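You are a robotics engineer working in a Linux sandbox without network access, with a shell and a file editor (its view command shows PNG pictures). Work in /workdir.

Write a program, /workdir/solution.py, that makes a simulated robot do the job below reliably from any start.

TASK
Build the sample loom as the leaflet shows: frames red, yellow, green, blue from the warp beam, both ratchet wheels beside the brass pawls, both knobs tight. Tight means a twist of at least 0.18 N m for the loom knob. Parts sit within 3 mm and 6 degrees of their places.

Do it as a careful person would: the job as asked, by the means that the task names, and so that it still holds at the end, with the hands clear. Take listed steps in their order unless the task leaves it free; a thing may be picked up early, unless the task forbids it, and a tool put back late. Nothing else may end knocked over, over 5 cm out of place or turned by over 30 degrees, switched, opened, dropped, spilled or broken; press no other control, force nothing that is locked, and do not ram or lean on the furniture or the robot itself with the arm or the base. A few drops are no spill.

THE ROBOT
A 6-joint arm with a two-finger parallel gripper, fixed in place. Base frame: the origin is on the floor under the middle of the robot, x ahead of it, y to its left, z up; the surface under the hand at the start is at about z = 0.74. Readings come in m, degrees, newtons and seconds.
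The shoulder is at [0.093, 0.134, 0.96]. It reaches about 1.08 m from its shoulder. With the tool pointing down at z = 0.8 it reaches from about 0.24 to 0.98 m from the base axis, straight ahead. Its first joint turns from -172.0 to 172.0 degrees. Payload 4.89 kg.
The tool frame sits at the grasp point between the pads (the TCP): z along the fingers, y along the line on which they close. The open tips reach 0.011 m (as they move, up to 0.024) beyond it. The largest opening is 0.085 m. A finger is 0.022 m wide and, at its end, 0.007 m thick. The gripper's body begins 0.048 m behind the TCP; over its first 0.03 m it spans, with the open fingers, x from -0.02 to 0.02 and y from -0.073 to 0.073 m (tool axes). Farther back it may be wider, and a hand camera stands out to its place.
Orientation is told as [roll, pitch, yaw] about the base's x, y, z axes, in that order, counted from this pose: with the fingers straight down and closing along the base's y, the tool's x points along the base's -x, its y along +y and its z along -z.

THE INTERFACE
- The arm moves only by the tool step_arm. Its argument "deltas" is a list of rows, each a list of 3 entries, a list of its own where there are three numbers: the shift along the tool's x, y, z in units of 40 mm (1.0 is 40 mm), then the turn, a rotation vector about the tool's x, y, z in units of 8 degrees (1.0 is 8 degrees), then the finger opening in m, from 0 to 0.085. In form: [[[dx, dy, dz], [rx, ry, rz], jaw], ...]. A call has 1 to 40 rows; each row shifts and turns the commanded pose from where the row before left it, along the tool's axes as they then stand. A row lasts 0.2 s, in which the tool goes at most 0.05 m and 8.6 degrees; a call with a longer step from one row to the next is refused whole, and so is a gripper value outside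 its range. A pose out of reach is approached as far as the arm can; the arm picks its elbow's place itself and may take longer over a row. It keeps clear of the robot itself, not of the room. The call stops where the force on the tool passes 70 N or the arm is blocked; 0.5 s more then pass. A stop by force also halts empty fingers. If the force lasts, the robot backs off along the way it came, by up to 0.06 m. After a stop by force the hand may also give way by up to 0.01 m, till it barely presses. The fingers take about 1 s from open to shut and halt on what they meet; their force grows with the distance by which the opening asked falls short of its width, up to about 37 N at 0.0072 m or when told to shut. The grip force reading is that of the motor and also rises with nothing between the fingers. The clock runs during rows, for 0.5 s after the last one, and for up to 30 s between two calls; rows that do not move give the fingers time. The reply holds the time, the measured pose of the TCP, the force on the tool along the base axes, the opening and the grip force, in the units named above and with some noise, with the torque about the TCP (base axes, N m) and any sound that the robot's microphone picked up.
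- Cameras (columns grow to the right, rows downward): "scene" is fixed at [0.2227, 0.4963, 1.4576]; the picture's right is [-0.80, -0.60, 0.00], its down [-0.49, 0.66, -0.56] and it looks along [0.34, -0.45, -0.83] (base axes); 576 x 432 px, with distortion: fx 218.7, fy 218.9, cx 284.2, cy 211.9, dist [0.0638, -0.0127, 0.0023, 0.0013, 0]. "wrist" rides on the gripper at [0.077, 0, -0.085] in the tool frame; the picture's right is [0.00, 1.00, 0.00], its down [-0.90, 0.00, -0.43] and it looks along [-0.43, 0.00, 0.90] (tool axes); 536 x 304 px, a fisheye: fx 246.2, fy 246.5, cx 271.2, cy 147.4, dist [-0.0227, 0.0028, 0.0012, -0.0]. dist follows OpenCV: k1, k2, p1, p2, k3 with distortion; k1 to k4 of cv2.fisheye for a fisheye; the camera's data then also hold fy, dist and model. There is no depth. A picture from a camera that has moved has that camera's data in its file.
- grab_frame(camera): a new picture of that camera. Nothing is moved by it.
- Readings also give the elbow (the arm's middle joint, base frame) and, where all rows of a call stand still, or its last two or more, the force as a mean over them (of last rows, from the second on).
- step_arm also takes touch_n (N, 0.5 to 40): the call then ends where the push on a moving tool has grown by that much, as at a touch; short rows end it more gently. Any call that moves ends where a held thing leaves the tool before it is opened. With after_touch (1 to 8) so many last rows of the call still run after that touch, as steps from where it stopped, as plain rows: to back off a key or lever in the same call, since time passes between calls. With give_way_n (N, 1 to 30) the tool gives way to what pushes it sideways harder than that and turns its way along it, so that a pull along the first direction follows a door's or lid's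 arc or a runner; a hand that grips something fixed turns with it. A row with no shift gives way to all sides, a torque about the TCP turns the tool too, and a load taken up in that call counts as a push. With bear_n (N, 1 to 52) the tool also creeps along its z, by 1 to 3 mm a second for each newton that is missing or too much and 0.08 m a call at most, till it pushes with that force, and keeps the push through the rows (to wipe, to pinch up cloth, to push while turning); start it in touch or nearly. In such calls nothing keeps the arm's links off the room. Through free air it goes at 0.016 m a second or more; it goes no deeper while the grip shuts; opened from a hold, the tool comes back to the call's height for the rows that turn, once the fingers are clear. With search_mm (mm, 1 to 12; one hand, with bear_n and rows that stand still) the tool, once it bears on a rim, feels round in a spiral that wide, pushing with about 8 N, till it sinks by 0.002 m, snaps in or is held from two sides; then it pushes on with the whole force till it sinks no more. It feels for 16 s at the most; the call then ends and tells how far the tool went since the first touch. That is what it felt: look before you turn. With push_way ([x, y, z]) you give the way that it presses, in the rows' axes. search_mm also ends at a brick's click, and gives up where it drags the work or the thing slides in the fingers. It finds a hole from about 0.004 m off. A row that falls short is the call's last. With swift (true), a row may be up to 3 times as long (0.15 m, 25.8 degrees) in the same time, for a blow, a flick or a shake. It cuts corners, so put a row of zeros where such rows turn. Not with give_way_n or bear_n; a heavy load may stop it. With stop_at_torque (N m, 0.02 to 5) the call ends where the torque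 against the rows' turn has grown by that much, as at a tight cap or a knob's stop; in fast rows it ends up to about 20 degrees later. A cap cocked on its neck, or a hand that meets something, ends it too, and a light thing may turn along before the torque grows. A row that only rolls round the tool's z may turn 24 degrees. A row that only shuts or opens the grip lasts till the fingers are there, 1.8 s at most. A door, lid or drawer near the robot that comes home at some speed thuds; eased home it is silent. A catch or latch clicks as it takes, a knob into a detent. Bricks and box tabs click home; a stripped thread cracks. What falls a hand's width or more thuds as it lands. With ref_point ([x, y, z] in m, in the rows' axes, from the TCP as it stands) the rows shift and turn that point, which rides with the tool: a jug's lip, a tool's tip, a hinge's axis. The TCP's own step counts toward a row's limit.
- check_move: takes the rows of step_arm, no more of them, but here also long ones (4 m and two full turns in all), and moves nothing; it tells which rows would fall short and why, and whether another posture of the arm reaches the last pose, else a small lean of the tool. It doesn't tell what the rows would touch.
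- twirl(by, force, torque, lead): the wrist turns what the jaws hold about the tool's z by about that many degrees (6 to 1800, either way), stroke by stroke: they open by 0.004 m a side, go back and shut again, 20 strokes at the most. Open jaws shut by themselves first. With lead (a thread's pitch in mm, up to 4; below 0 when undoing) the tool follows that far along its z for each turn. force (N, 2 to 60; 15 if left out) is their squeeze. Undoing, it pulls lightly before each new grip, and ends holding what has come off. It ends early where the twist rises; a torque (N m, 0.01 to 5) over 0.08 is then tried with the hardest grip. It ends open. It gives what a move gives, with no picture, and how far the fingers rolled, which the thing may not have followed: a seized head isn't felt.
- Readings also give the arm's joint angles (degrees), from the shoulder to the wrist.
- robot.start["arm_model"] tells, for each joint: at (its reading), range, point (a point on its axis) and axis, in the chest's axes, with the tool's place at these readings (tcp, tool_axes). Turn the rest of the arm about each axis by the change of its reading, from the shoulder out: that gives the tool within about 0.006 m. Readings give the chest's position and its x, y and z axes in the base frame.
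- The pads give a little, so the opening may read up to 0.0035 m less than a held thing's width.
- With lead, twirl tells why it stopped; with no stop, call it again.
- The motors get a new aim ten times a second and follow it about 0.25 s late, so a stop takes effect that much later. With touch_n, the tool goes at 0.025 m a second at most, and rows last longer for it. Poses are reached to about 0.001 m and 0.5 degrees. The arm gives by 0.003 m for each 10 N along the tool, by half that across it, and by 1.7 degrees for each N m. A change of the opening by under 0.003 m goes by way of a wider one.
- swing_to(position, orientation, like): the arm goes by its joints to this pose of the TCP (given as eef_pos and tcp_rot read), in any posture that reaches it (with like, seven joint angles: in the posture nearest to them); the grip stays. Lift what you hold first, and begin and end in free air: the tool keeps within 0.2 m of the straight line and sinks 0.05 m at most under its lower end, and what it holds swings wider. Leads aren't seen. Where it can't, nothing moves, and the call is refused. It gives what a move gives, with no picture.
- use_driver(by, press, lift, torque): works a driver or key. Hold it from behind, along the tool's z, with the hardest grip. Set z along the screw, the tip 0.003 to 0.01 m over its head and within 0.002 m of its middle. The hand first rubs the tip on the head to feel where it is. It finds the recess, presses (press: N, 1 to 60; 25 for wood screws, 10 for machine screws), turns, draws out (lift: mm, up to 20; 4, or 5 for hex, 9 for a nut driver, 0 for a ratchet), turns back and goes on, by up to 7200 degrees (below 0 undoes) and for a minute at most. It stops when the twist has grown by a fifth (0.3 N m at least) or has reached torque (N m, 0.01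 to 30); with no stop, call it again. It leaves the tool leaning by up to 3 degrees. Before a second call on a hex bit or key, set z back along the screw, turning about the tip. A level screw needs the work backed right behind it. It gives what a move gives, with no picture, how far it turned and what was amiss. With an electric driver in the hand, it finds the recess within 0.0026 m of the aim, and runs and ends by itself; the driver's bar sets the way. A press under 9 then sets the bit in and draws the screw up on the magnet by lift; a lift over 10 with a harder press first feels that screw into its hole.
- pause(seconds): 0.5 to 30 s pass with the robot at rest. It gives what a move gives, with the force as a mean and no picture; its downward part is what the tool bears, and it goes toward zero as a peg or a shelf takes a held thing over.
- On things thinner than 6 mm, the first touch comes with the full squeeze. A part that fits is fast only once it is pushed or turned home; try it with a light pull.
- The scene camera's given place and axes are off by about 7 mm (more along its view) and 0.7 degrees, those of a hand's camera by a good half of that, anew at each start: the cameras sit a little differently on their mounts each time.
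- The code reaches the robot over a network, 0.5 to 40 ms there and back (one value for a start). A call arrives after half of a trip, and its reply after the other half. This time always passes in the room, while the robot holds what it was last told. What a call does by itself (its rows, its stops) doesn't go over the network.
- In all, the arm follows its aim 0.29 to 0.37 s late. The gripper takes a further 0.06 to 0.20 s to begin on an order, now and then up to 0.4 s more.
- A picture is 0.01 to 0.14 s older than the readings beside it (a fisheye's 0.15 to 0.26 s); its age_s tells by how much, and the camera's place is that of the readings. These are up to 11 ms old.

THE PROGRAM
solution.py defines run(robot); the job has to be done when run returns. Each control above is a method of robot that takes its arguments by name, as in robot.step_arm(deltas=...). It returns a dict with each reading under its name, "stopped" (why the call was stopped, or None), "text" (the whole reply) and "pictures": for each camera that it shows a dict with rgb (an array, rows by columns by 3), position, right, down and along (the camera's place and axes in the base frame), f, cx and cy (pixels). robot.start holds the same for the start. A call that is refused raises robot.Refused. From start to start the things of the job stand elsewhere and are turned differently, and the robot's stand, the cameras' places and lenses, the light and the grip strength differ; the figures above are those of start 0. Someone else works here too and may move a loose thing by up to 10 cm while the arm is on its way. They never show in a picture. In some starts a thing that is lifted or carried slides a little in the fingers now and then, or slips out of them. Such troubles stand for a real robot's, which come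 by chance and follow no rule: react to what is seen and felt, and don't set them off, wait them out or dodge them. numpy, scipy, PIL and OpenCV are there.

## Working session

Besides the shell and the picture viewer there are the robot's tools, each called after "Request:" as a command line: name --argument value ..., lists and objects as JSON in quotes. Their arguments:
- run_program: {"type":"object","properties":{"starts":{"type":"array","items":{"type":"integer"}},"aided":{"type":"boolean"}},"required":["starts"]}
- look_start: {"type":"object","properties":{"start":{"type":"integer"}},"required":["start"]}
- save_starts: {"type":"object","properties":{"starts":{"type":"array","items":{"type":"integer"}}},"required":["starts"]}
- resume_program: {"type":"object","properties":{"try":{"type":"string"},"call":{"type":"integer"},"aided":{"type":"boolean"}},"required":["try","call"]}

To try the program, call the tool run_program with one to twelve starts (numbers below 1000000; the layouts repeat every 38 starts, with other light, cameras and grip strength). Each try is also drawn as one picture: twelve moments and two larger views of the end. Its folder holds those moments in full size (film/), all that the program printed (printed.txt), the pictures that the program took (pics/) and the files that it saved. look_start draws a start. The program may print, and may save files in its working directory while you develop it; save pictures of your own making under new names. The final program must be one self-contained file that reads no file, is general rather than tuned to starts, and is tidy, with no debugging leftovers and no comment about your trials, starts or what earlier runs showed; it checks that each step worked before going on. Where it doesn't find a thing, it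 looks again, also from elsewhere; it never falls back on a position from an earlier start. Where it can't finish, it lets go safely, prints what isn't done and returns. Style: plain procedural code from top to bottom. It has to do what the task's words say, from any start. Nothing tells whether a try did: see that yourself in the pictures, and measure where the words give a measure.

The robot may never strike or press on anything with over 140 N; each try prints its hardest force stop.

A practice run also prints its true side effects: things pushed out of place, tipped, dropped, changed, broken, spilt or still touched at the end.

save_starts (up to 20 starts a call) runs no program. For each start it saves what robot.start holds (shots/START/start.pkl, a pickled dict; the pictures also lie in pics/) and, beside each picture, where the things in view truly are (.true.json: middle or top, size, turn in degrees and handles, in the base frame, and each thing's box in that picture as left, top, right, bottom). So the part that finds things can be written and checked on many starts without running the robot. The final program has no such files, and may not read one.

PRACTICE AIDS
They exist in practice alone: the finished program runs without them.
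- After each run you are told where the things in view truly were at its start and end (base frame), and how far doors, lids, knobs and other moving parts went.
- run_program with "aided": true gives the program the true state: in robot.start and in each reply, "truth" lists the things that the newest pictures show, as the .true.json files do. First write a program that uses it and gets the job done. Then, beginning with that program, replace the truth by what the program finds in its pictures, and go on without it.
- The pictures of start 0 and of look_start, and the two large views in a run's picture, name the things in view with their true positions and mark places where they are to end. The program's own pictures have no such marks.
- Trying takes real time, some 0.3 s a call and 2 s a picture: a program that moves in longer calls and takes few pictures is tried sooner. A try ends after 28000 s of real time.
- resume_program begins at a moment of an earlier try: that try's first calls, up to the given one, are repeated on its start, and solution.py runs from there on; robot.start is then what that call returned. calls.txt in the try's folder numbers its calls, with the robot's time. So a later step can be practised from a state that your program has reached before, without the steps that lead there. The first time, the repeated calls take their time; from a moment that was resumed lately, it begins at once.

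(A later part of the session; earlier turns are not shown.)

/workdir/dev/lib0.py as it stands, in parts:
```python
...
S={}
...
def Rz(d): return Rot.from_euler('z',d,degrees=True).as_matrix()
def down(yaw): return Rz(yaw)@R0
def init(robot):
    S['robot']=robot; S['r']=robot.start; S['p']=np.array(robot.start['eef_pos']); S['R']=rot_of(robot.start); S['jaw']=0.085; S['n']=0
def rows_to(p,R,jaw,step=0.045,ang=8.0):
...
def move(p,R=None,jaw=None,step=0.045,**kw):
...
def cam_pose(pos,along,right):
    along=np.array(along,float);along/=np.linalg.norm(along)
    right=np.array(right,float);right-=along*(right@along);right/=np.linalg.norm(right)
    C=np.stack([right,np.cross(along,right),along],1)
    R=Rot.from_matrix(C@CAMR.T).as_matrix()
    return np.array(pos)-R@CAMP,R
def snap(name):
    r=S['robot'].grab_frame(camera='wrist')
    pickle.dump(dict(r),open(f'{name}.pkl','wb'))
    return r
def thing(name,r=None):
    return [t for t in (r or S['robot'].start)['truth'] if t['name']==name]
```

```bash
cd /workdir; ls -R runs/003_start17; cat runs/003_start17/calls.txt; grep -v "^\[{" runs/003_start17/printed.txt | head -70
```

```text
runs/003_start17:
calls.txt
film
film.png
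leaf0.pkl
leaf1.pkl
leaf2.pkl
leaf3.pkl
leaf4.pkl
leaf5.pkl
leaf6.pkl
pics
printed.txt
solution.py

runs/003_start17/film:
00_0s.png
01_0s.png
02_5s.png
03_5s.png
04_5s.png
05_5s.png
06_10s.png
07_10s.png
08_10s.png
09_10s.png
10_14s.png
11_14s.png

runs/003_start17/pics:
000_scene.json
000_scene.png
000_wrist.json
000_wrist.png
003_wrist.json
003_wrist.png
006_wrist.json
006_wrist.png
008_wrist.json
008_wrist.png
010_wrist.json
010_wrist.png
013_wrist.json
013_wrist.png
015_wrist.json
015_wrist.png
017_wrist.json
017_wrist.png
1 1.8 s step_arm
2 3.9 s step_arm
3 3.9 s grab_frame
4 5.3 s step_arm
5 5.3 s grab_frame
6 6.5 s step_arm
7 6.5 s grab_frame
8 7.9 s step_arm
9 7.9 s grab_frame
10 10.5 s step_arm
11 10.5 s grab_frame
12 12.5 s step_arm
13 12.5 s grab_frame
14 13.7 s step_arm
15 13.8 s grab_frame
<class 'list'> [{'name': 'loom frame', 'centre': [0.546, -0.22, 0.808], 'size': [0.304, 0.17, 0.136], 'yaw': 117.0, 'tilt': 0, 'foot_top_z': [0.74, 0.876]}]
time: 1.8
eef_pos: [0.4999, -0.3, 1.1513]
tcp_rot: [-0.2, 0.1, 0.0]
contact_force: [-0.2, 0.8, -0.8]
wrist_torque: [-0.02, 0.03, 0.0]
finger_gap: 0.0853
grasp_force: 0.0
joint angles: [-48.8, 3.1, 0.0, 85.5, 88.8, 90.2, -48.8]
elbow: [0.0834, -0.013, 1.3832]
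joints allow a turn about the tool's z of: [220.0, -120.0]
chest position: [-0.0, -0.0001, 0.96]
chest axes: [[1.0, 0.0001, 0.0], [-0.0001, 1.0, 0.0], [0.0, 0.0, 1.0]] dict_keys([]) 1.075754165649414
[ 0.69418894 -0.38418894  1.00756481] [-1.27222187e-14 -3.01490877e+01 -4.50000000e+01]
time: 3.9
eef_pos: [0.6941, -0.3832, 1.0064]
tcp_rot: [0.1, -30.0, -45.0]
contact_force: [0.2, -0.2, 0.9]
wrist_torque: [0.01, -0.02, -0.01]
finger_gap: 0.0853
grasp_force: 0.1
joint angles: [-40.9, 24.3, 0.0, 93.2, 147.4, 91.9, 3.5]
elbow: [0.1998, -0.1061, 1.3457]
joints allow a turn about the tool's z of: [170.0, -170.0]
chest position: [-0.0, -0.0002, 0.96]
chest axes: [[1.0, 0.0001, 0.0001], [-0.0001, 1.0, 0.0001], [-0.0001, -0.0001, 1.0]]
taken 1.3709580898284912
[ 0.82449472 -0.35893123  0.98674698] [-1.27222187e-14 -3.01490877e+01 -4.50000000e+01]
time: 5.3
eef_pos: [0.8217, -0.3585, 0.9861]
tcp_rot: [-0.1, -30.1, -44.9]
contact_force: [0.4, -0.1, 0.2]
wrist_torque: [0.03, -0.05, 0.03]
finger_gap: 0.0853
grasp_force: 0.0
joint angles: [-32.6, 38.7, 0.0, 73.2, 141.3, 96.3, 10.7]
elbow: [0.2899, -0.1368, 1.2918]
joints allow a turn about the tool's z of: [160.0, -180.0]
chest position: [-0.0, -0.0001, 0.96]
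chest axes: [[1.0, 0.0001, 0.0], [-0.0001, 1.0, 0.0], [0.0, 0.0, 1.0]]
taken 1.3809974193572998
[ 0.74671297 -0.43671297  0.98674698] [-1.27222187e-14 -3.01490877e+01 -4.50000000e+01]
time: 6.5
eef_pos: [0.7429, -0.4359, 0.9875]
tcp_rot: [0.1, -30.2, -44.9]
contact_force: [-0.5, -0.9, -0.4]
wrist_torque: [0.02, -0.02, 0.05]
finger_gap: 0.0853
grasp_force: 0.0
joint angles: [-41.6, 33.9, 0.0, 81.3, 145.3, 91.6, 2.8]
elbow: [0.241, -0.1503, 1.3146]
joints allow a turn about the tool's z of: [170.0, -170.0]
chest position: [-0.0, -0.0002, 0.96]
chest axes: [[1.0, -0.0001, 0.0], [0.0001, 1.0, 0.0001], [0.0, -0.0001, 1.0]]
taken 1.1954333782196045
[ 0.66893123 -0.51449472  0.98674698] [-1.27222187e-14 -3.01490877e+01 -4.50000000e+01]
time: 7.9
eef_pos: [0.667, -0.5145, 0.9869]
tcp_rot: [0.0, -30.2, -44.9]
contact_force: [0.9, 0.3, 0.1]
wrist_torque: [-0.02, -0.02, -0.05]
finger_gap: 0.0853
grasp_force: 0.0
joint angles: [-50.9, 31.8, 0.0, 84.8, 146.6, 87.0, -5.2]
elbow: [0.2058, -0.1696, 1.3205]
joints allow a turn about the tool's z of: [180.0, -170.0]
chest position: [-0.0, -0.0001, 0.96]
chest axes: [[1.0, -0.0001, 0.0], [0.0001, 1.0, 0.0], [0.0, 0.0, 1.0]]
taken 1.3834805488586426
[ 0.82449472 -0.35893123  0.91674698] [-1.27222187e-14 -3.01490877e+01 -4.50000000e+01]
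```

View /workdir/runs/003_start17/film.png

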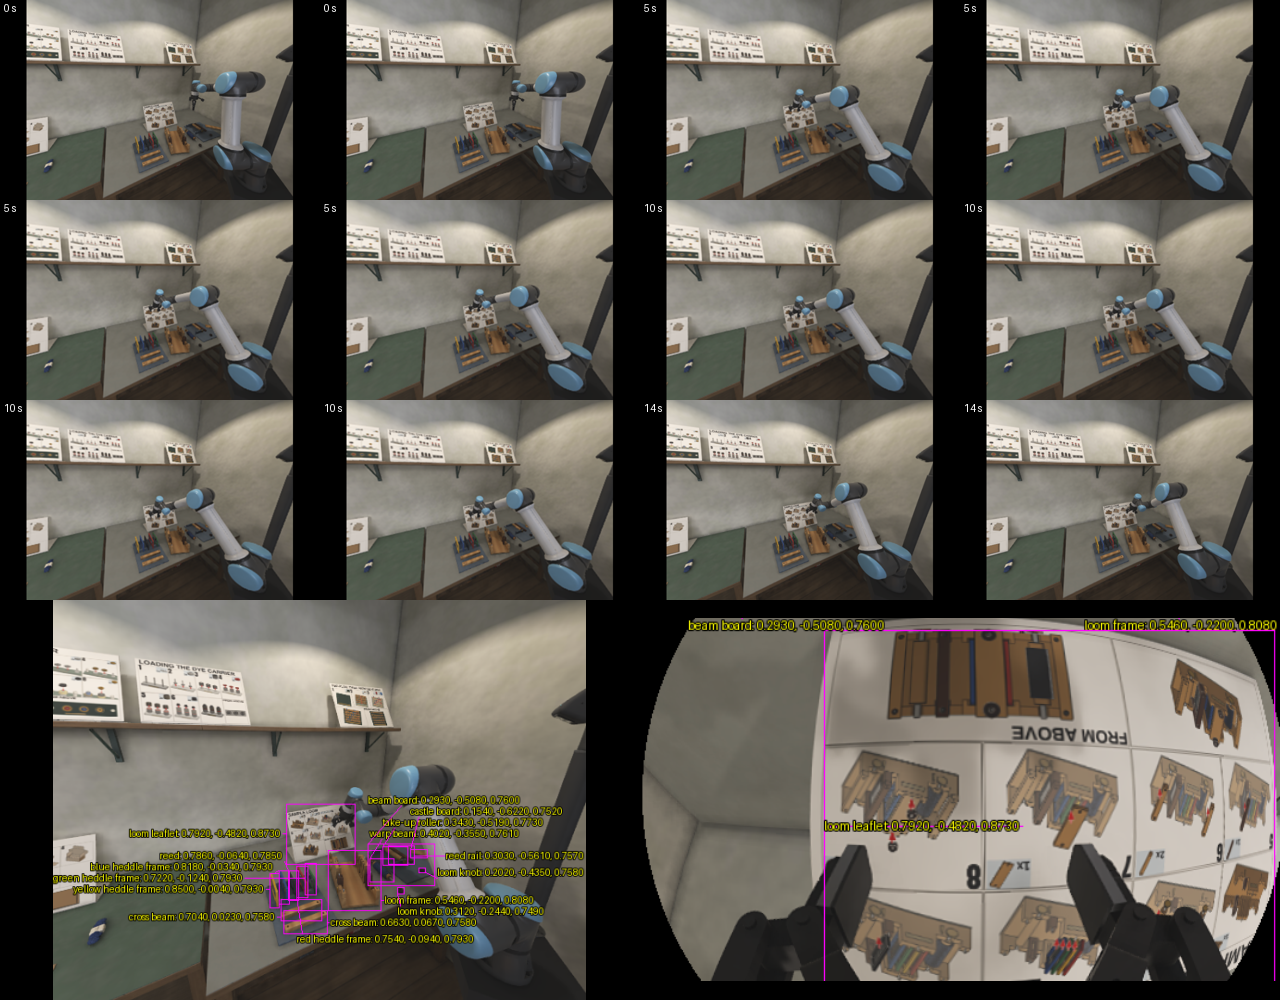

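```bash
cd /workdir; cat > dev/cam.py <<'E'
import numpy as np, cv2, pickle
def project(pic,P):
    P=np.asarray(P,float)
    d=P-pic['position']
    x,y,z=d@pic['right'],d@pic['down'],d@pic['along']
    k=pic['dist']
    if pic['model']=='fisheye':
        r=np.hypot(x,y)+1e-12; th=np.arctan2(r,z); t2=th*th
        s=th*(1+t2*(k[0]+t2*(k[1]+t2*(k[2]+t2*k[3]))))/r
        u,v=x*s,y*s
    else:
        x,y=x/z,y/z; r2=x*x+y*y; s=1+r2*(k[0]+r2*(k[1]+r2*k[4]))
        u=x*s+2*k[2]*x*y+k[3]*(r2+2*x*x); v=y*s+k[2]*(r2+2*y*y)+2*k[3]*x*y
    return np.stack([pic['f']*u+pic['cx'],pic['fy']*v+pic['cy']],-1)
def plane(pic,o,a,b,w,h,res,interp=cv2.INTER_CUBIC):
    U,V=np.meshgrid((np.arange(w)-w/2+.5)*res,(np.arange(h)-h/2+.5)*res)
    uv=project(pic,np.array(o)+U[...,None]*np.array(a)+V[...,None]*np.array(b)).astype(np.float32)
    return cv2.remap(pic['rgb'],uv[...,0],uv[...,1],interp)
def load(f): return pickle.load(open(f,'rb'))['pictures']['wrist']
def save(f,im): cv2.imwrite(f,im[...,::-1])
E
python3 -c "
import sys;sys.path.insert(0,'dev')
from cam import *
n=np.array([-1,1,0])/2**.5; right=np.array([-1,-1,0])/2**.5
t=np.radians(22)
b=np.array([0,0,-np.cos(t)])+n*np.sin(t)
o=np.array([0.792,-0.482,0.873])+n*0.04
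for k in range(7):
    save(f'/tmp/l{k}.png',plane(load(f'runs/003_start17/leaf{k}.pkl'),o,right,b,1400,1000,0.00033))
"
```

```text
(no output)
```

View /tmp/l0.png

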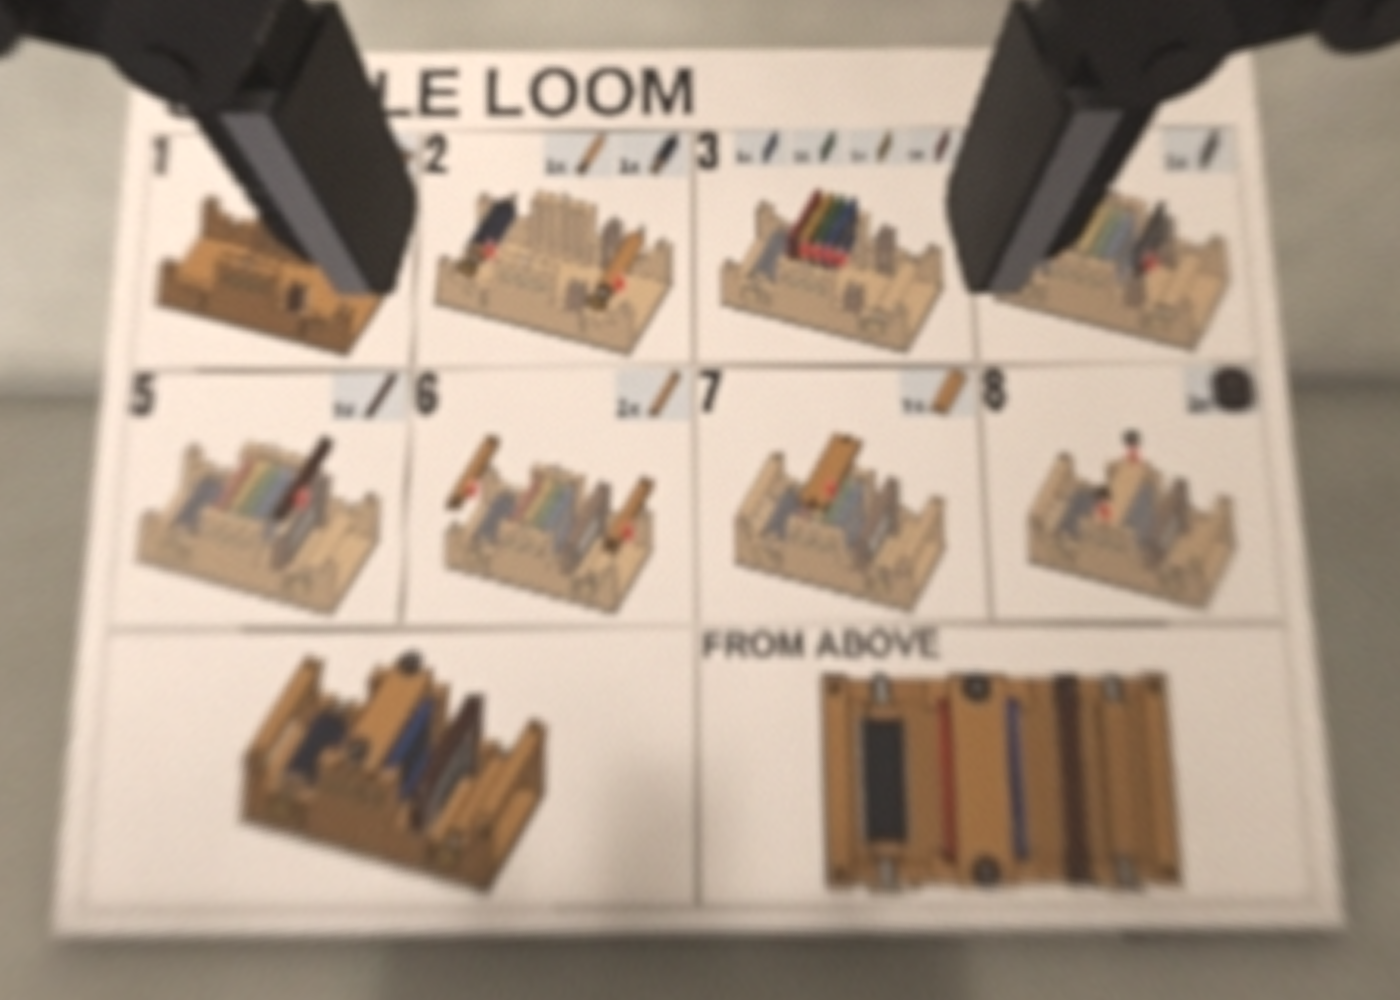

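View /tmp/l1.png

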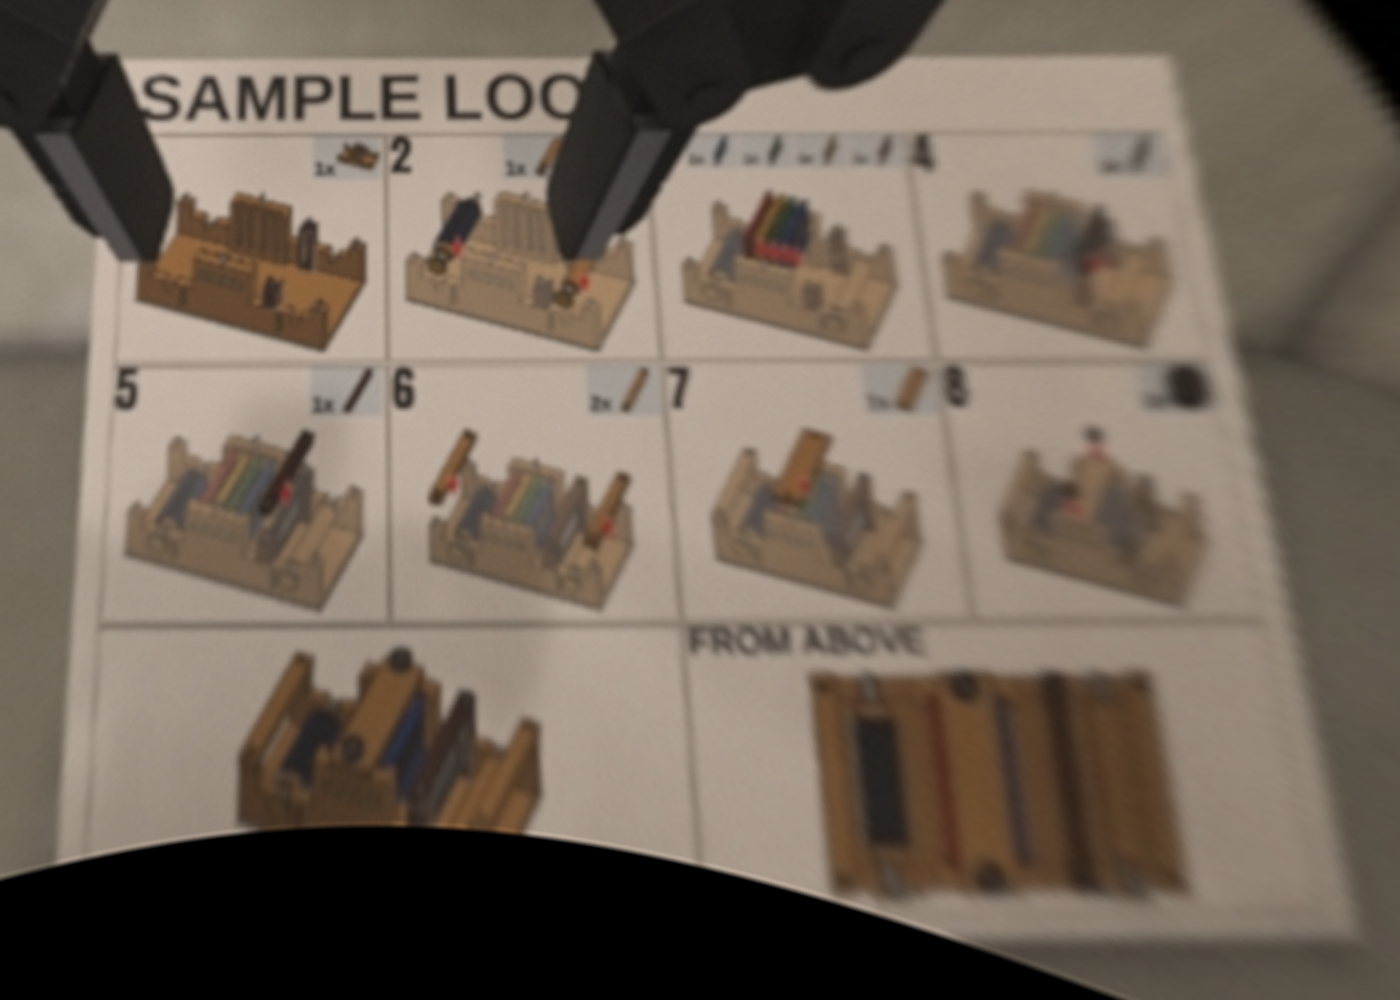

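View /tmp/l6.png

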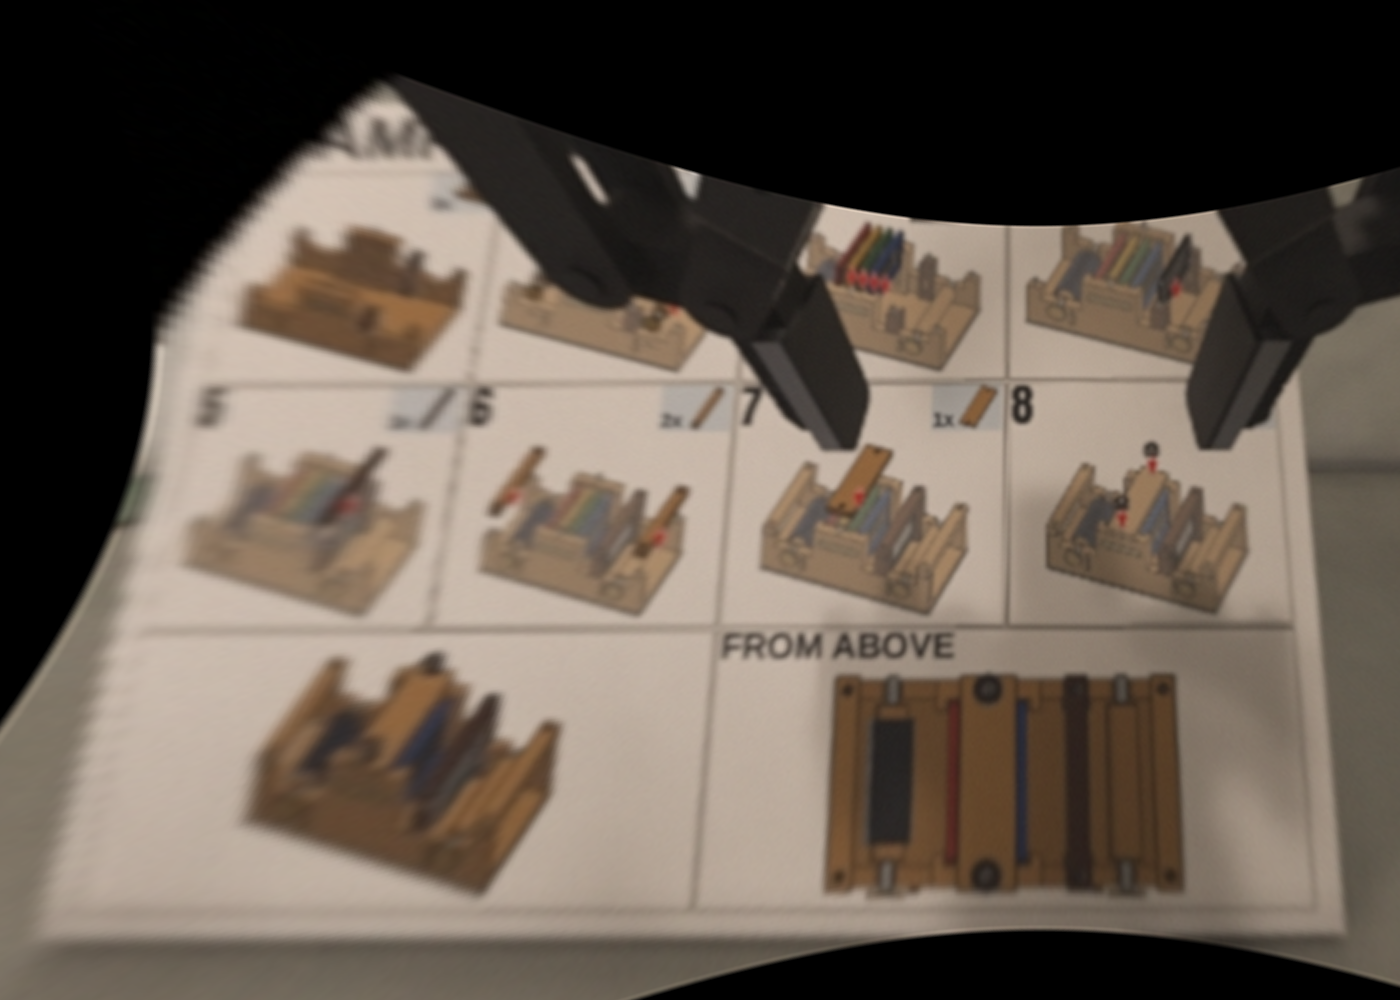

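```bash
cd /workdir; cat > dev/ex2.py <<'E'
def view(name,tgt,yaw,tilt,dist):
    """camera looks at tgt, heading yaw, tilt from vertical (tool tilt = tilt-25.5)"""
    h=Rz(yaw)@[1,0,0]
    al=h*np.sin(np.radians(tilt))+np.array([0,0,-np.cos(np.radians(tilt))])
    p,R=cam_pose(np.array(tgt)-al*dist,al,Rz(yaw)@[0,1,0])
    if p[2]<S['zmin']: print('low',name,p); return
    try:
        c=S['robot'].check_move(deltas=rows_to(p,R,0.085,step=10,ang=170))
    except Exception as e:
        print('chk',e); return
    if S['n']==0: print(c); S['n']=1
    top=S['p'].copy(); top[2]=max(top[2],0.98)
    p2=p.copy();p2[2]=max(p[2],0.98)
    move(top); 
    # yaw via small steps
    y0=S.get('yaw',0)
    for y in np.linspace(y0,yaw,int(abs(yaw-y0)//90)+2)[1:-1]: move(S['p'],down(y))
    S['yaw']=yaw
    move(p2,R); move(p,R); S['robot'].pause(seconds=0.6)
    r=snap(name); print(name,np.round(p,3),r['eef_pos'],r['tcp_rot'],r['joint angles'],c['text'][:200].replace('\n',' '))
def run(robot):
    init(robot); S['zmin']=0.91
    L=thing('loom frame')[0]; c=np.array(L['centre']); A=Rz(L['yaw'])
    k=0
    for yaw in [117-270,117-180,117-90,117]:
        for off,tilt,dist in [((0,0),10,0.30),((0,0),45,0.33),((-0.1,0),20,0.22),((0,0),20,0.22),((0.1,0),20,0.22),((-0.09,0),45,0.27),((0.09,0),45,0.27),((0,0.06),0,0.2),((0,-0.06),0,0.2)]:
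            view(f'loom{k:02d}',c+A@[off[0],off[1],0.01],yaw,tilt,dist);k+=1
    S['zmin']=0.80
    for i,t in enumerate(robot.start['truth']):
        if t['name'] in ('loom frame','loom leaflet','yellow heddle frame','green heddle frame','blue heddle frame'): continue
        c=np.array(t['centre'])
        S['zmin']=0.87 if t['name'] in('reed','red heddle frame','warp beam') else 0.82
        for j,(yaw,tilt,dist) in enumerate([(-45,20,0.2),(-135,30,0.22),(45,40,0.24)]):
            view(f"p{i:02d}_{t['name'].replace(' ','_')}_{j}",c,yaw,tilt,dist)
E
cat dev/lib0.py dev/ex2.py > solution.py
```

```text
(no output)
```

Request:
run_program --starts '[17]' --aided true

```text
start 17: the program crashed; ended at 8 s after 7 calls; force stops 0; side effects: none; picture: runs/004_start17/film.png
truly, at the start (base frame, m): loom frame middle [0.546, -0.22, 0.808], turned 117.0 degrees; red heddle frame middle [0.754, -0.094, 0.793], turned -137.0 degrees; yellow heddle frame middle [0.85, -0.004, 0.793], turned -137.0 degrees; green heddle frame middle [0.722, -0.124, 0.793], turned -137.0 degrees; blue heddle frame middle [0.818, -0.034, 0.793], turned -137.0 degrees; reed middle [0.786, -0.064, 0.785], turned -137.0 degrees; warp beam middle [0.402, -0.355, 0.761], turned 41.0 degrees; take-up roller middle [0.343, -0.519, 0.773], turned -135.0 degrees; cross beam middle [0.704, 0.023, 0.758], turned -47.0 degrees; cross beam middle [0.663, 0.067, 0.758], turned -47.0 degrees; reed rail middle [0.303, -0.561, 0.757], turned -135.0 degrees; castle board middle [0.154, -0.622, 0.752], turned 94.0 degrees; loom knob middle [0.312, -0.244, 0.749], turned -112.0 degrees; loom knob middle [0.202, -0.435, 0.758], turned 3.0 degrees; beam board middle [0.293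, -0.508, 0.76], turned -135.0 degrees; loom leaflet middle [0.792, -0.482, 0.873], turned -135.0 degrees
truly, at the end (base frame, m): loom frame middle [0.546, -0.22, 0.808], turned 117.0 degrees; red heddle frame middle [0.754, -0.094, 0.793], turned -137.0 degrees; yellow heddle frame middle [0.85, -0.004, 0.793], turned -137.0 degrees; green heddle frame middle [0.722, -0.124, 0.793], turned -137.0 degrees; blue heddle frame middle [0.818, -0.034, 0.793], turned -137.0 degrees; reed middle [0.786, -0.064, 0.785], turned -137.0 degrees; warp beam middle [0.402, -0.355, 0.761], turned 41.0 degrees; take-up roller middle [0.343, -0.519, 0.773], turned -135.0 degrees; cross beam middle [0.704, 0.023, 0.758], turned -47.0 degrees; cross beam middle [0.663, 0.067, 0.758], turned -47.0 degrees; reed rail middle [0.303, -0.561, 0.757], turned -135.0 degrees; castle board middle [0.154, -0.622, 0.752], turned 94.0 degrees; loom knob middle [0.312, -0.244, 0.749], turned -112.0 degrees; loom knob middle [0.202, -0.435, 0.758], turned 3.0 degrees; shaft board middle [0.738, -0.013, 0.756], turned -137.0 degrees; loom leaflet middle [0.792, -0.482, 0.873], turned -135.0 degrees
22, -0.124, 0.793], 'size': [0.008, 0.13, 0.08], 'yaw': -137.0, 'tilt': 0, 'foot_top_z': [0.753, 0.833]}, {'name': 'blue heddle frame', 'centre': [0.818, -0.034, 0.793], 'size': [0.008, 0.13, 0.08], 'yaw': -137.0, 'tilt': 0, 'foot_top_z': [0.753, 0.833]}, {'name': 'reed', 'centre': [0.786, -0.064, 0.785], 'size': [0.008, 0.13, 0.064], 'yaw': -137.0, 'tilt': 0, 'foot_top_z': [0.753, 0.817]}, {'name': 'warp beam', 'centre': [0.402, -0.355, 0.761], 'size': [0.041, 0.176, 0.041], 'yaw': 41.0, 'tilt': 0, 'foot_top_z': [0.74, 0.781]}, {'name': 'take-up roller', 'centre': [0.343, -0.519, 0.773], 'size': [0.031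, 0.176, 0.031], 'yaw': -135.0, 'tilt': 0, 'foot_top_z': [0.758, 0.788]}, {'name': 'cross beam', 'centre': [0.704, 0.023, 0.758], 'size': [0.022, 0.172, 0.018], 'yaw': -47.0, 'tilt': 0, 'foot_top_z': [0.749, 0.767]}, {'name': 'cross beam', 'centre': [0.663, 0.067, 0.758], 'size': [0.022, 0.172, 0.018], 'yaw': -47.0, 'tilt': 0, 'foot_top_z': [0.749, 0.767]}, {'name': 'reed rail', 'centre': [0.303, -0.561, 0.757], 'size': [0.02, 0.172, 0.016], 'yaw': -135.0, 'tilt': 0, 'foot_top_z': [0.749, 0.765]}, {'name': 'castle board', 'centre': [0.154, -0.622, 0.752], 'size': [0.05, 0.172, 0.012], 'yaw': 94.0, 'tilt': 4, 'foot_top_z': [0.74, 0.763]}, {'name': 'loom knob', 'centre': [0.312, -0.244, 0.749], 'size': [0.028, 0.028, 0.018], 'yaw': -112.0, 'tilt': 0, 'foot_top_z': [0.74, 0.758]}, {'name': 'loom knob', 'centre': [0.202, -0.435, 0.758], 'size': [0.028, 0.028, 0.018], 'yaw': 3.0, 'tilt': 0, 'foot_top_z': [0.749, 0.767]}, {'name': 'beam board', 'centre': [0.293, -0.508, 0.76], 'size': [0.26, 0.3, 0.04], 'yaw': -135.0, 'tilt': 0, 'foot_top_z': [0.74, 0.78]}, {'name': 'loom leaflet', 'centre': [0.792, -0.482, 0.873], 'size': [0.42, 0.193, 0.265], 'yaw': -135.0, 'tilt': 0, 'foot_top_z': [0.74, 1.005]}], 'pictures': {}}
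Traceback (most recent call last):
  File "solution.py", line 73, in run
    view(f'loom{k:02d}',c+A@[off[0],off[1],0.01],yaw,tilt,dist);k+=1
    ~~~~^^^^^^^^^^^^^^^^^^^^^^^^^^^^^^^^^^^^^^^^^^^^^^^^^^^^^^^
  File "solution.py", line 66, in view
    r=snap(name); print(name,np.round(p,3),r['eef_pos'],r['tcp_rot'],r['joint angles'],c['text'][:200].replace('\n',' '))
                                           ~^^^^^^^^^^^
KeyError: 'eef_pos'
```

```bash
cd /workdir; head -c 700 runs/004_start17/printed.txt; python3 - <<'E'
s=open('dev/lib0.py').read()
s=s.replace("""    r=S['robot'].grab_frame(camera='wrist')
    pickle.dump(dict(r),""","""    q=S['robot'].pause(seconds=0.6)
    r=dict(q); r.update(S['robot'].grab_frame(camera='wrist'))
    pickle.dump(dict(r),""")
open('dev/lib0.py','w').write(s)
s=open('dev/ex2.py').read()
s=s.replace("; S['robot'].pause(seconds=0.6)","").replace("print(c); ","").replace("r['eef_pos'],r['tcp_rot'],r['joint angles'],c['text'][:200]","r['eef_pos'],c['text'][:60]")
s+="    print('.\\n'*1500)\n"
open('dev/ex2.py','w').write(s)
E
cat dev/lib0.py dev/ex2.py > solution.py
```

```text
{'stopped': None, 'text': 'every row is in reach', 'every row is in reach': '', 'truth': [{'name': 'loom frame', 'centre': [0.546, -0.22, 0.808], 'size': [0.304, 0.17, 0.136], 'yaw': 117.0, 'tilt': 0, 'foot_top_z': [0.74, 0.876]}, {'name': 'red heddle frame', 'centre': [0.754, -0.094, 0.793], 'size': [0.008, 0.13, 0.08], 'yaw': -137.0, 'tilt': 0, 'foot_top_z': [0.753, 0.833]}, {'name': 'yellow heddle frame', 'centre': [0.85, -0.004, 0.793], 'size': [0.008, 0.13, 0.08], 'yaw': -137.0, 'tilt': 0, 'foot_top_z': [0.753, 0.833]}, {'name': 'green heddle frame', 'centre': [0.722, -0.124, 0.793], 'size': [0.008, 0.13, 0.08], 'yaw': -137.0, 'tilt': 0, 'foot_top_z': [0.753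, 0.833]}, {'name': 'blue hed
```

Request:
run_program --starts '[17]' --aided true

```text
start 17: the program ran to its end; ended at 405 s after 408 calls; force stops 1, the hardest at 70 N; side effects: none; picture: runs/005_start17/film.png
truly, at the start (base frame, m): loom frame middle [0.546, -0.22, 0.808], turned 117.0 degrees; red heddle frame middle [0.754, -0.094, 0.793], turned -137.0 degrees; yellow heddle frame middle [0.85, -0.004, 0.793], turned -137.0 degrees; green heddle frame middle [0.722, -0.124, 0.793], turned -137.0 degrees; blue heddle frame middle [0.818, -0.034, 0.793], turned -137.0 degrees; reed middle [0.786, -0.064, 0.785], turned -137.0 degrees; warp beam middle [0.402, -0.355, 0.761], turned 41.0 degrees; take-up roller middle [0.343, -0.519, 0.773], turned -135.0 degrees; cross beam middle [0.704, 0.023, 0.758], turned -47.0 degrees; cross beam middle [0.663, 0.067, 0.758], turned -47.0 degrees; reed rail middle [0.303, -0.561, 0.757], turned -135.0 degrees; castle board middle [0.154, -0.622, 0.752], turned 94.0 degrees; loom knob middle [0.312, -0.244, 0.749], turned -112.0 degrees; loom knob middle [0.202, -0.435, 0.758], turned 3.0 degrees; beam board middle [0.293, -0.508, 0.76], turned -135.0 degrees; loom leaflet middle [0.792, -0.482, 0.873], turned -135.0 degrees
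truly, at the end (base frame, m): loom frame middle [0.546, -0.22, 0.808], turned 117.0 degrees; red heddle frame middle [0.754, -0.094, 0.793], turned -137.0 degrees; yellow heddle frame middle [0.85, -0.004, 0.793], turned -137.0 degrees; green heddle frame middle [0.722, -0.124, 0.793], turned -137.0 degrees; blue heddle frame middle [0.818, -0.034, 0.793], turned -137.0 degrees; reed middle [0.786, -0.064, 0.785], turned -137.0 degrees; warp beam middle [0.402, -0.355, 0.761], turned 41.0 degrees; take-up roller middle [0.343, -0.519, 0.773], turned -135.0 degrees; cross beam middle [0.704, 0.023, 0.758], turned -47.0 degrees; cross beam middle [0.663, 0.067, 0.758], turned -47.0 degrees; reed rail middle [0.303, -0.561, 0.757], turned -135.0 degrees; castle board middle [0.154, -0.622, 0.752], turned 94.0 degrees; loom knob middle [0.312, -0.244, 0.749], turned -112.0 degrees; loom knob middle [0.202, -0.435, 0.758], turned 3.0 degrees; beam board middle [0.293, -0.508, 0.76], turned -135.0 degrees

.
.
.
.
.
.
.
.
.
.
.
.
.
.
.
.
.
.
.
.
.
.
.
.
.
.
.
.
.
.
.
.
.
.
.
.
.
.
.
.
.
.
.
.
.
.
.
.
.
.
.
.
.
.
.
.
.
.
.
.
.
.
.
.
.
.
.
.
.
.
.
.
.
.
.
.
.
.
.
.
.
.
.
.
.
.
.
.
.
.
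.
.
.
.
.
.
.
.
.
.
.
.
.
.
.
.
.
.
.
.
.
.
.
.
.
.
.
.
.
.
.
.
.
.
.
.
.
.
.
.
.
.
.
.
.
.
.
.
.
.
.
.
.
.
.
.
.
.
.
.
.
.
.
.
.
.
.
.
.
.
.
.
.
.
.
.
.
.
.
.
.
.
.
.
.
.
.
.
.
.
.
.
.
.
.
.
.
.
.
.
.
.
.
.
.
.
.
.
.
.
.
.
.
.
.
.
.
.
.
.
.
.
.
.
.
.
.
.
.
.
.
.
.
.
.
.
.
.
.
.
.
.
.
.
.
.
.
.
.
.
.
.
.
.
.
.
.
.
.
.
.
.
.
.
.
.
.
.
.
.
.
.
.
.
.
.
.
.
.
.
.
.
.
.
.
.
.
.
.
.
.
.
.
.
.
.
.
.
.
.
.
.
.
.
.
.
.
.
.
.
.
.
.
.
.
.
.
.
.
.
.
.
.
.
.
.
.
.
.
.
.
.
.
.
.
.
.
.
.
.
.
.
.
.
.
.
.
.
.
.
.
.
.
.
.
.
.
.
.
.
.
.
.
.
.
.
.
.
.
.
.
.
.
.
.
.
.
.
.
.
.
.
.
.
.
.
.
.
.
.
.
.
.
.
.
.
.
.
.
.
.
.
.
.
.
.
.
.
.
.
.
.
.
.
.
.
.
.
.
.
.
.
.
.
.
.
.
.
.
.
.
.
.
.
.
.
.
.
.
.
.
.
.
.
.
.
.
.
.
.
.
.
.
.
.
.
.
.
.
.
.
.
.
.
.
.
.
.
.
.
.
.
.
.
.
.
.
.
.
.
.
.
.
.
.
.
.
.
.
.
.
.
.
.
.
.
.
.
.
.
.
.
.
.
.
.
.
.
.
.
.
.
.
.
.
.
.
.
.
.
.
.
.
.
.
.
.
.
.
.
.
.
.
.
.
.
.
.
.
.
.
.
.
.
.
.
.
.
.
.
.
.
.
.
.
.
.
.
.
.
.
.
.
.
.
.
.
.
.
.
.
.
.
.
.
.
.
.
.
.
.
.
.
.
.
.
.
.
.
.
.
.
.
.
.
.
.
.
.
.
.
.
.
.
.
.
.
.
.
.
.
.
.
.
.
.
.
.
.
.
.
.
.
.
.
.
.
.
.
.
.
.
.
.
.
.
.
.
.
.
.
.
.
.
.
.
.
.
.
.
.
.
.
.
.
.
.
.
.
.
.
.
.
.
.
.
.
.
.
.
.
.
.
.
.
.
.
.
.
.
.
.
.
.
.
.
.
.
.
.
.
.
.
.
.
.
.
.
.
.
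.
.
.
.
.
.
.
.
.
.
.
.
.
.
.
.
.
.
.
.
.
.
.
.
.
.
.
.
.
.
.
.
.
.
.
.
.
.
.
.
.
.
.
.
.
.
.
.
.
.
.
.
.
.
.
.
.
.
.
.
.
.
.
.
.
.
.
.
.
.
.
.
.
.
.
.
.
.
.
.
.
.
.
.
.
.
.
.
.
.
.
.
.
.
.
.
.
.
.
.
.
.
.
.
.
.
.
.
.
.
.
.
.
.
.
.
.
.
.
.
.
.
.
.
.
.
.
.
.
.
.
.
.
.
.
.
.
.
.
.
.
.
.
.
.
.
.
.
.
.
.
.
.
.
.
.
.
.
.
.
.
.
.
.
.
.
.
.
.
.
.
.
.
.
.
.
.
.
.
.
.
.
.
.
.
.
.
.
.
.
.
.
.
.
.
.
.
.
.
.
.
.
.
.
.
.
.
.
.
.
.
.
.
.
.
.
.
.
.
.
.
.
.
.
.
.
.
.
.
.
.
.
.
.
.
.
.
.
.
.
.
.
.
.
.
.
.
.
.
.
.
.
.
.
.
.
.
.
.
.
.
.
.
.
.
.
.
.
.
.
.
.
.
.
.
.
.
.
.
.
.
.
.
.
.
.
.
.
.
.
.
.
.
.
.
.
.
.
.
.
.
.
.
.
.
.
.
.
.
.
.
.
.
.
.
.
.
.
.
.
.
.
.
.
.
.
.
.
.
.
.
.
.
.
.
.
.
.
.
.
.
.
.
.
.
.
.
.
.
.
.
.
.
.
.
.
.
.
.
.
.
.
.
.
.
.
.
.
.
.
.
.
.
.
.
.
.
.
.
.
.
.
.
.
.
.
.
.
.
.
.
.
.
.
.
.
.
.
.
.
.
.
.
.
.
.
.
.
.
.
.
.
.
.
.
.
.
.
.
.
.
.
.
.
.
.
.
.
.
.
.
.
.
.
.
.
.
.
.
.
.
.
.
.
.
.
.
.
.
.
.
.
.
.
.
.
.
.
.
.
.
.
.
.
.
.
.
.
.
.
.
.
.
.
.
.
.
.
.
.
.
.
.
.
.
.
.
.
.
.
.
.
.
.
.
.
.
.
.
.
.
.
.
.
.
.
.
.
.
.
.
.
.
.
.
.
.
.
.
.
.
.
.
.
.
.
.
.
.
.
.
.
.
.
.
.
.
.
.
.
.
.
.
.
.
.
.
.
.
.
.
.
.
.
.
.
.
.
.
```

```bash
cd /workdir; sed -i '$ d' dev/ex2.py; grep -v '^\.$' runs/005_start17/printed.txt | grep -B1 -A1 -v "every row is in reach" | cut -c1-200; python3 -c "
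import sys,glob;sys.path.insert(0,'dev')
from cam import *
fs=sorted(glob.glob('runs/005_start17/loom*.pkl'))
print([f[-6:-4] for f in fs])
ims=[]
for f in fs:
    im=load(f)['rgb'].copy(); cv2.putText(im,f[-6:-4],(5,20),0,0.7,(255,255,0),2); ims.append(im)
for j in range(0,len(ims),12):
    g=ims[j:j+12]; g+= [g[0]*0]*(12-len(g))
    save(f'/tmp/m{j//12}.png',np.vstack([np.hstack(g[i:i+3]) for i in range(0,12,3)]))
"
```

```text
loom06 [ 0.585 -0.099  0.955] [0.5848, -0.1002, 0.9553] every row is in reach
low loom07 [ 0.46317511 -0.26220139  0.90814616]
low loom08 [ 0.5700959  -0.20772253  0.90814616]
loom09 [ 0.546 -0.219  1.011] [0.545, -0.2193, 1.0112] every row is in reach
--
loom15 [ 0.464 -0.06   0.955] [0.4649, -0.0608, 0.9544] every row is in reach
low loom16 [ 0.50750157 -0.27660392  0.90814616]
low loom17 [ 0.61442235 -0.22212506  0.90814616]
loom18 [ 0.545 -0.22   1.011] [0.5455, -0.2209, 1.0124] every row is in reach
--
loom24 [ 0.425 -0.181  0.955] [0.4253, -0.1801, 0.9539] every row is in reach
low loom25 [ 0.5219041  -0.23227747  0.90814616]
low loom26 [ 0.62882489 -0.17779861  0.90814616]
loom27 [ 0.546 -0.221  1.011] [0.5466, -0.221, 1.0112] every row is in reach
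--
loom33 [ 0.546 -0.22   0.955] [0.5462, -0.2198, 0.956] every row is in reach
low loom34 [ 0.47757765 -0.21787494  0.90814616]
low loom35 [ 0.58449843 -0.16339608  0.90814616]
p01_red_heddle_frame_0 [ 0.754 -0.094  0.889] [0.753, -0.095, 0.8898] every row is in reach
--
p05_reed_2 [ 0.745 -0.105  0.906] [0.7443, -0.106, 0.9064] every row is in reach
low p06_warp_beam_0 [ 0.40209703 -0.35509703  0.85698148]
p06_warp_beam_1 [ 0.421 -0.336  0.873] [0.422, -0.3393, 0.8733] every row is in reach
--
p11_castle_board_1 [ 0.173 -0.603  0.864] [0.1712, -0.6079, 0.8663] every row is in reach
STOP stopped in row 3: the force on the tool passed its limit at 70 N (the readings are from after the stop); the commanded pose is now the measured one
p11_castle_board_2 [ 0.113 -0.663  0.873] [0.1174, -0.6648, 0.9651] every row is in reach
--
p14_beam_board_2 [ 0.252 -0.549  0.881] [0.254, -0.5474, 0.8838] every row is in reach

['00', '01', '02', '03', '04', '05', '06', '09', '10', '11', '12', '13', '14', '15', '18', '19', '20', '21', '22', '23', '24', '27', '28', '29', '30', '31', '32', '33']
```

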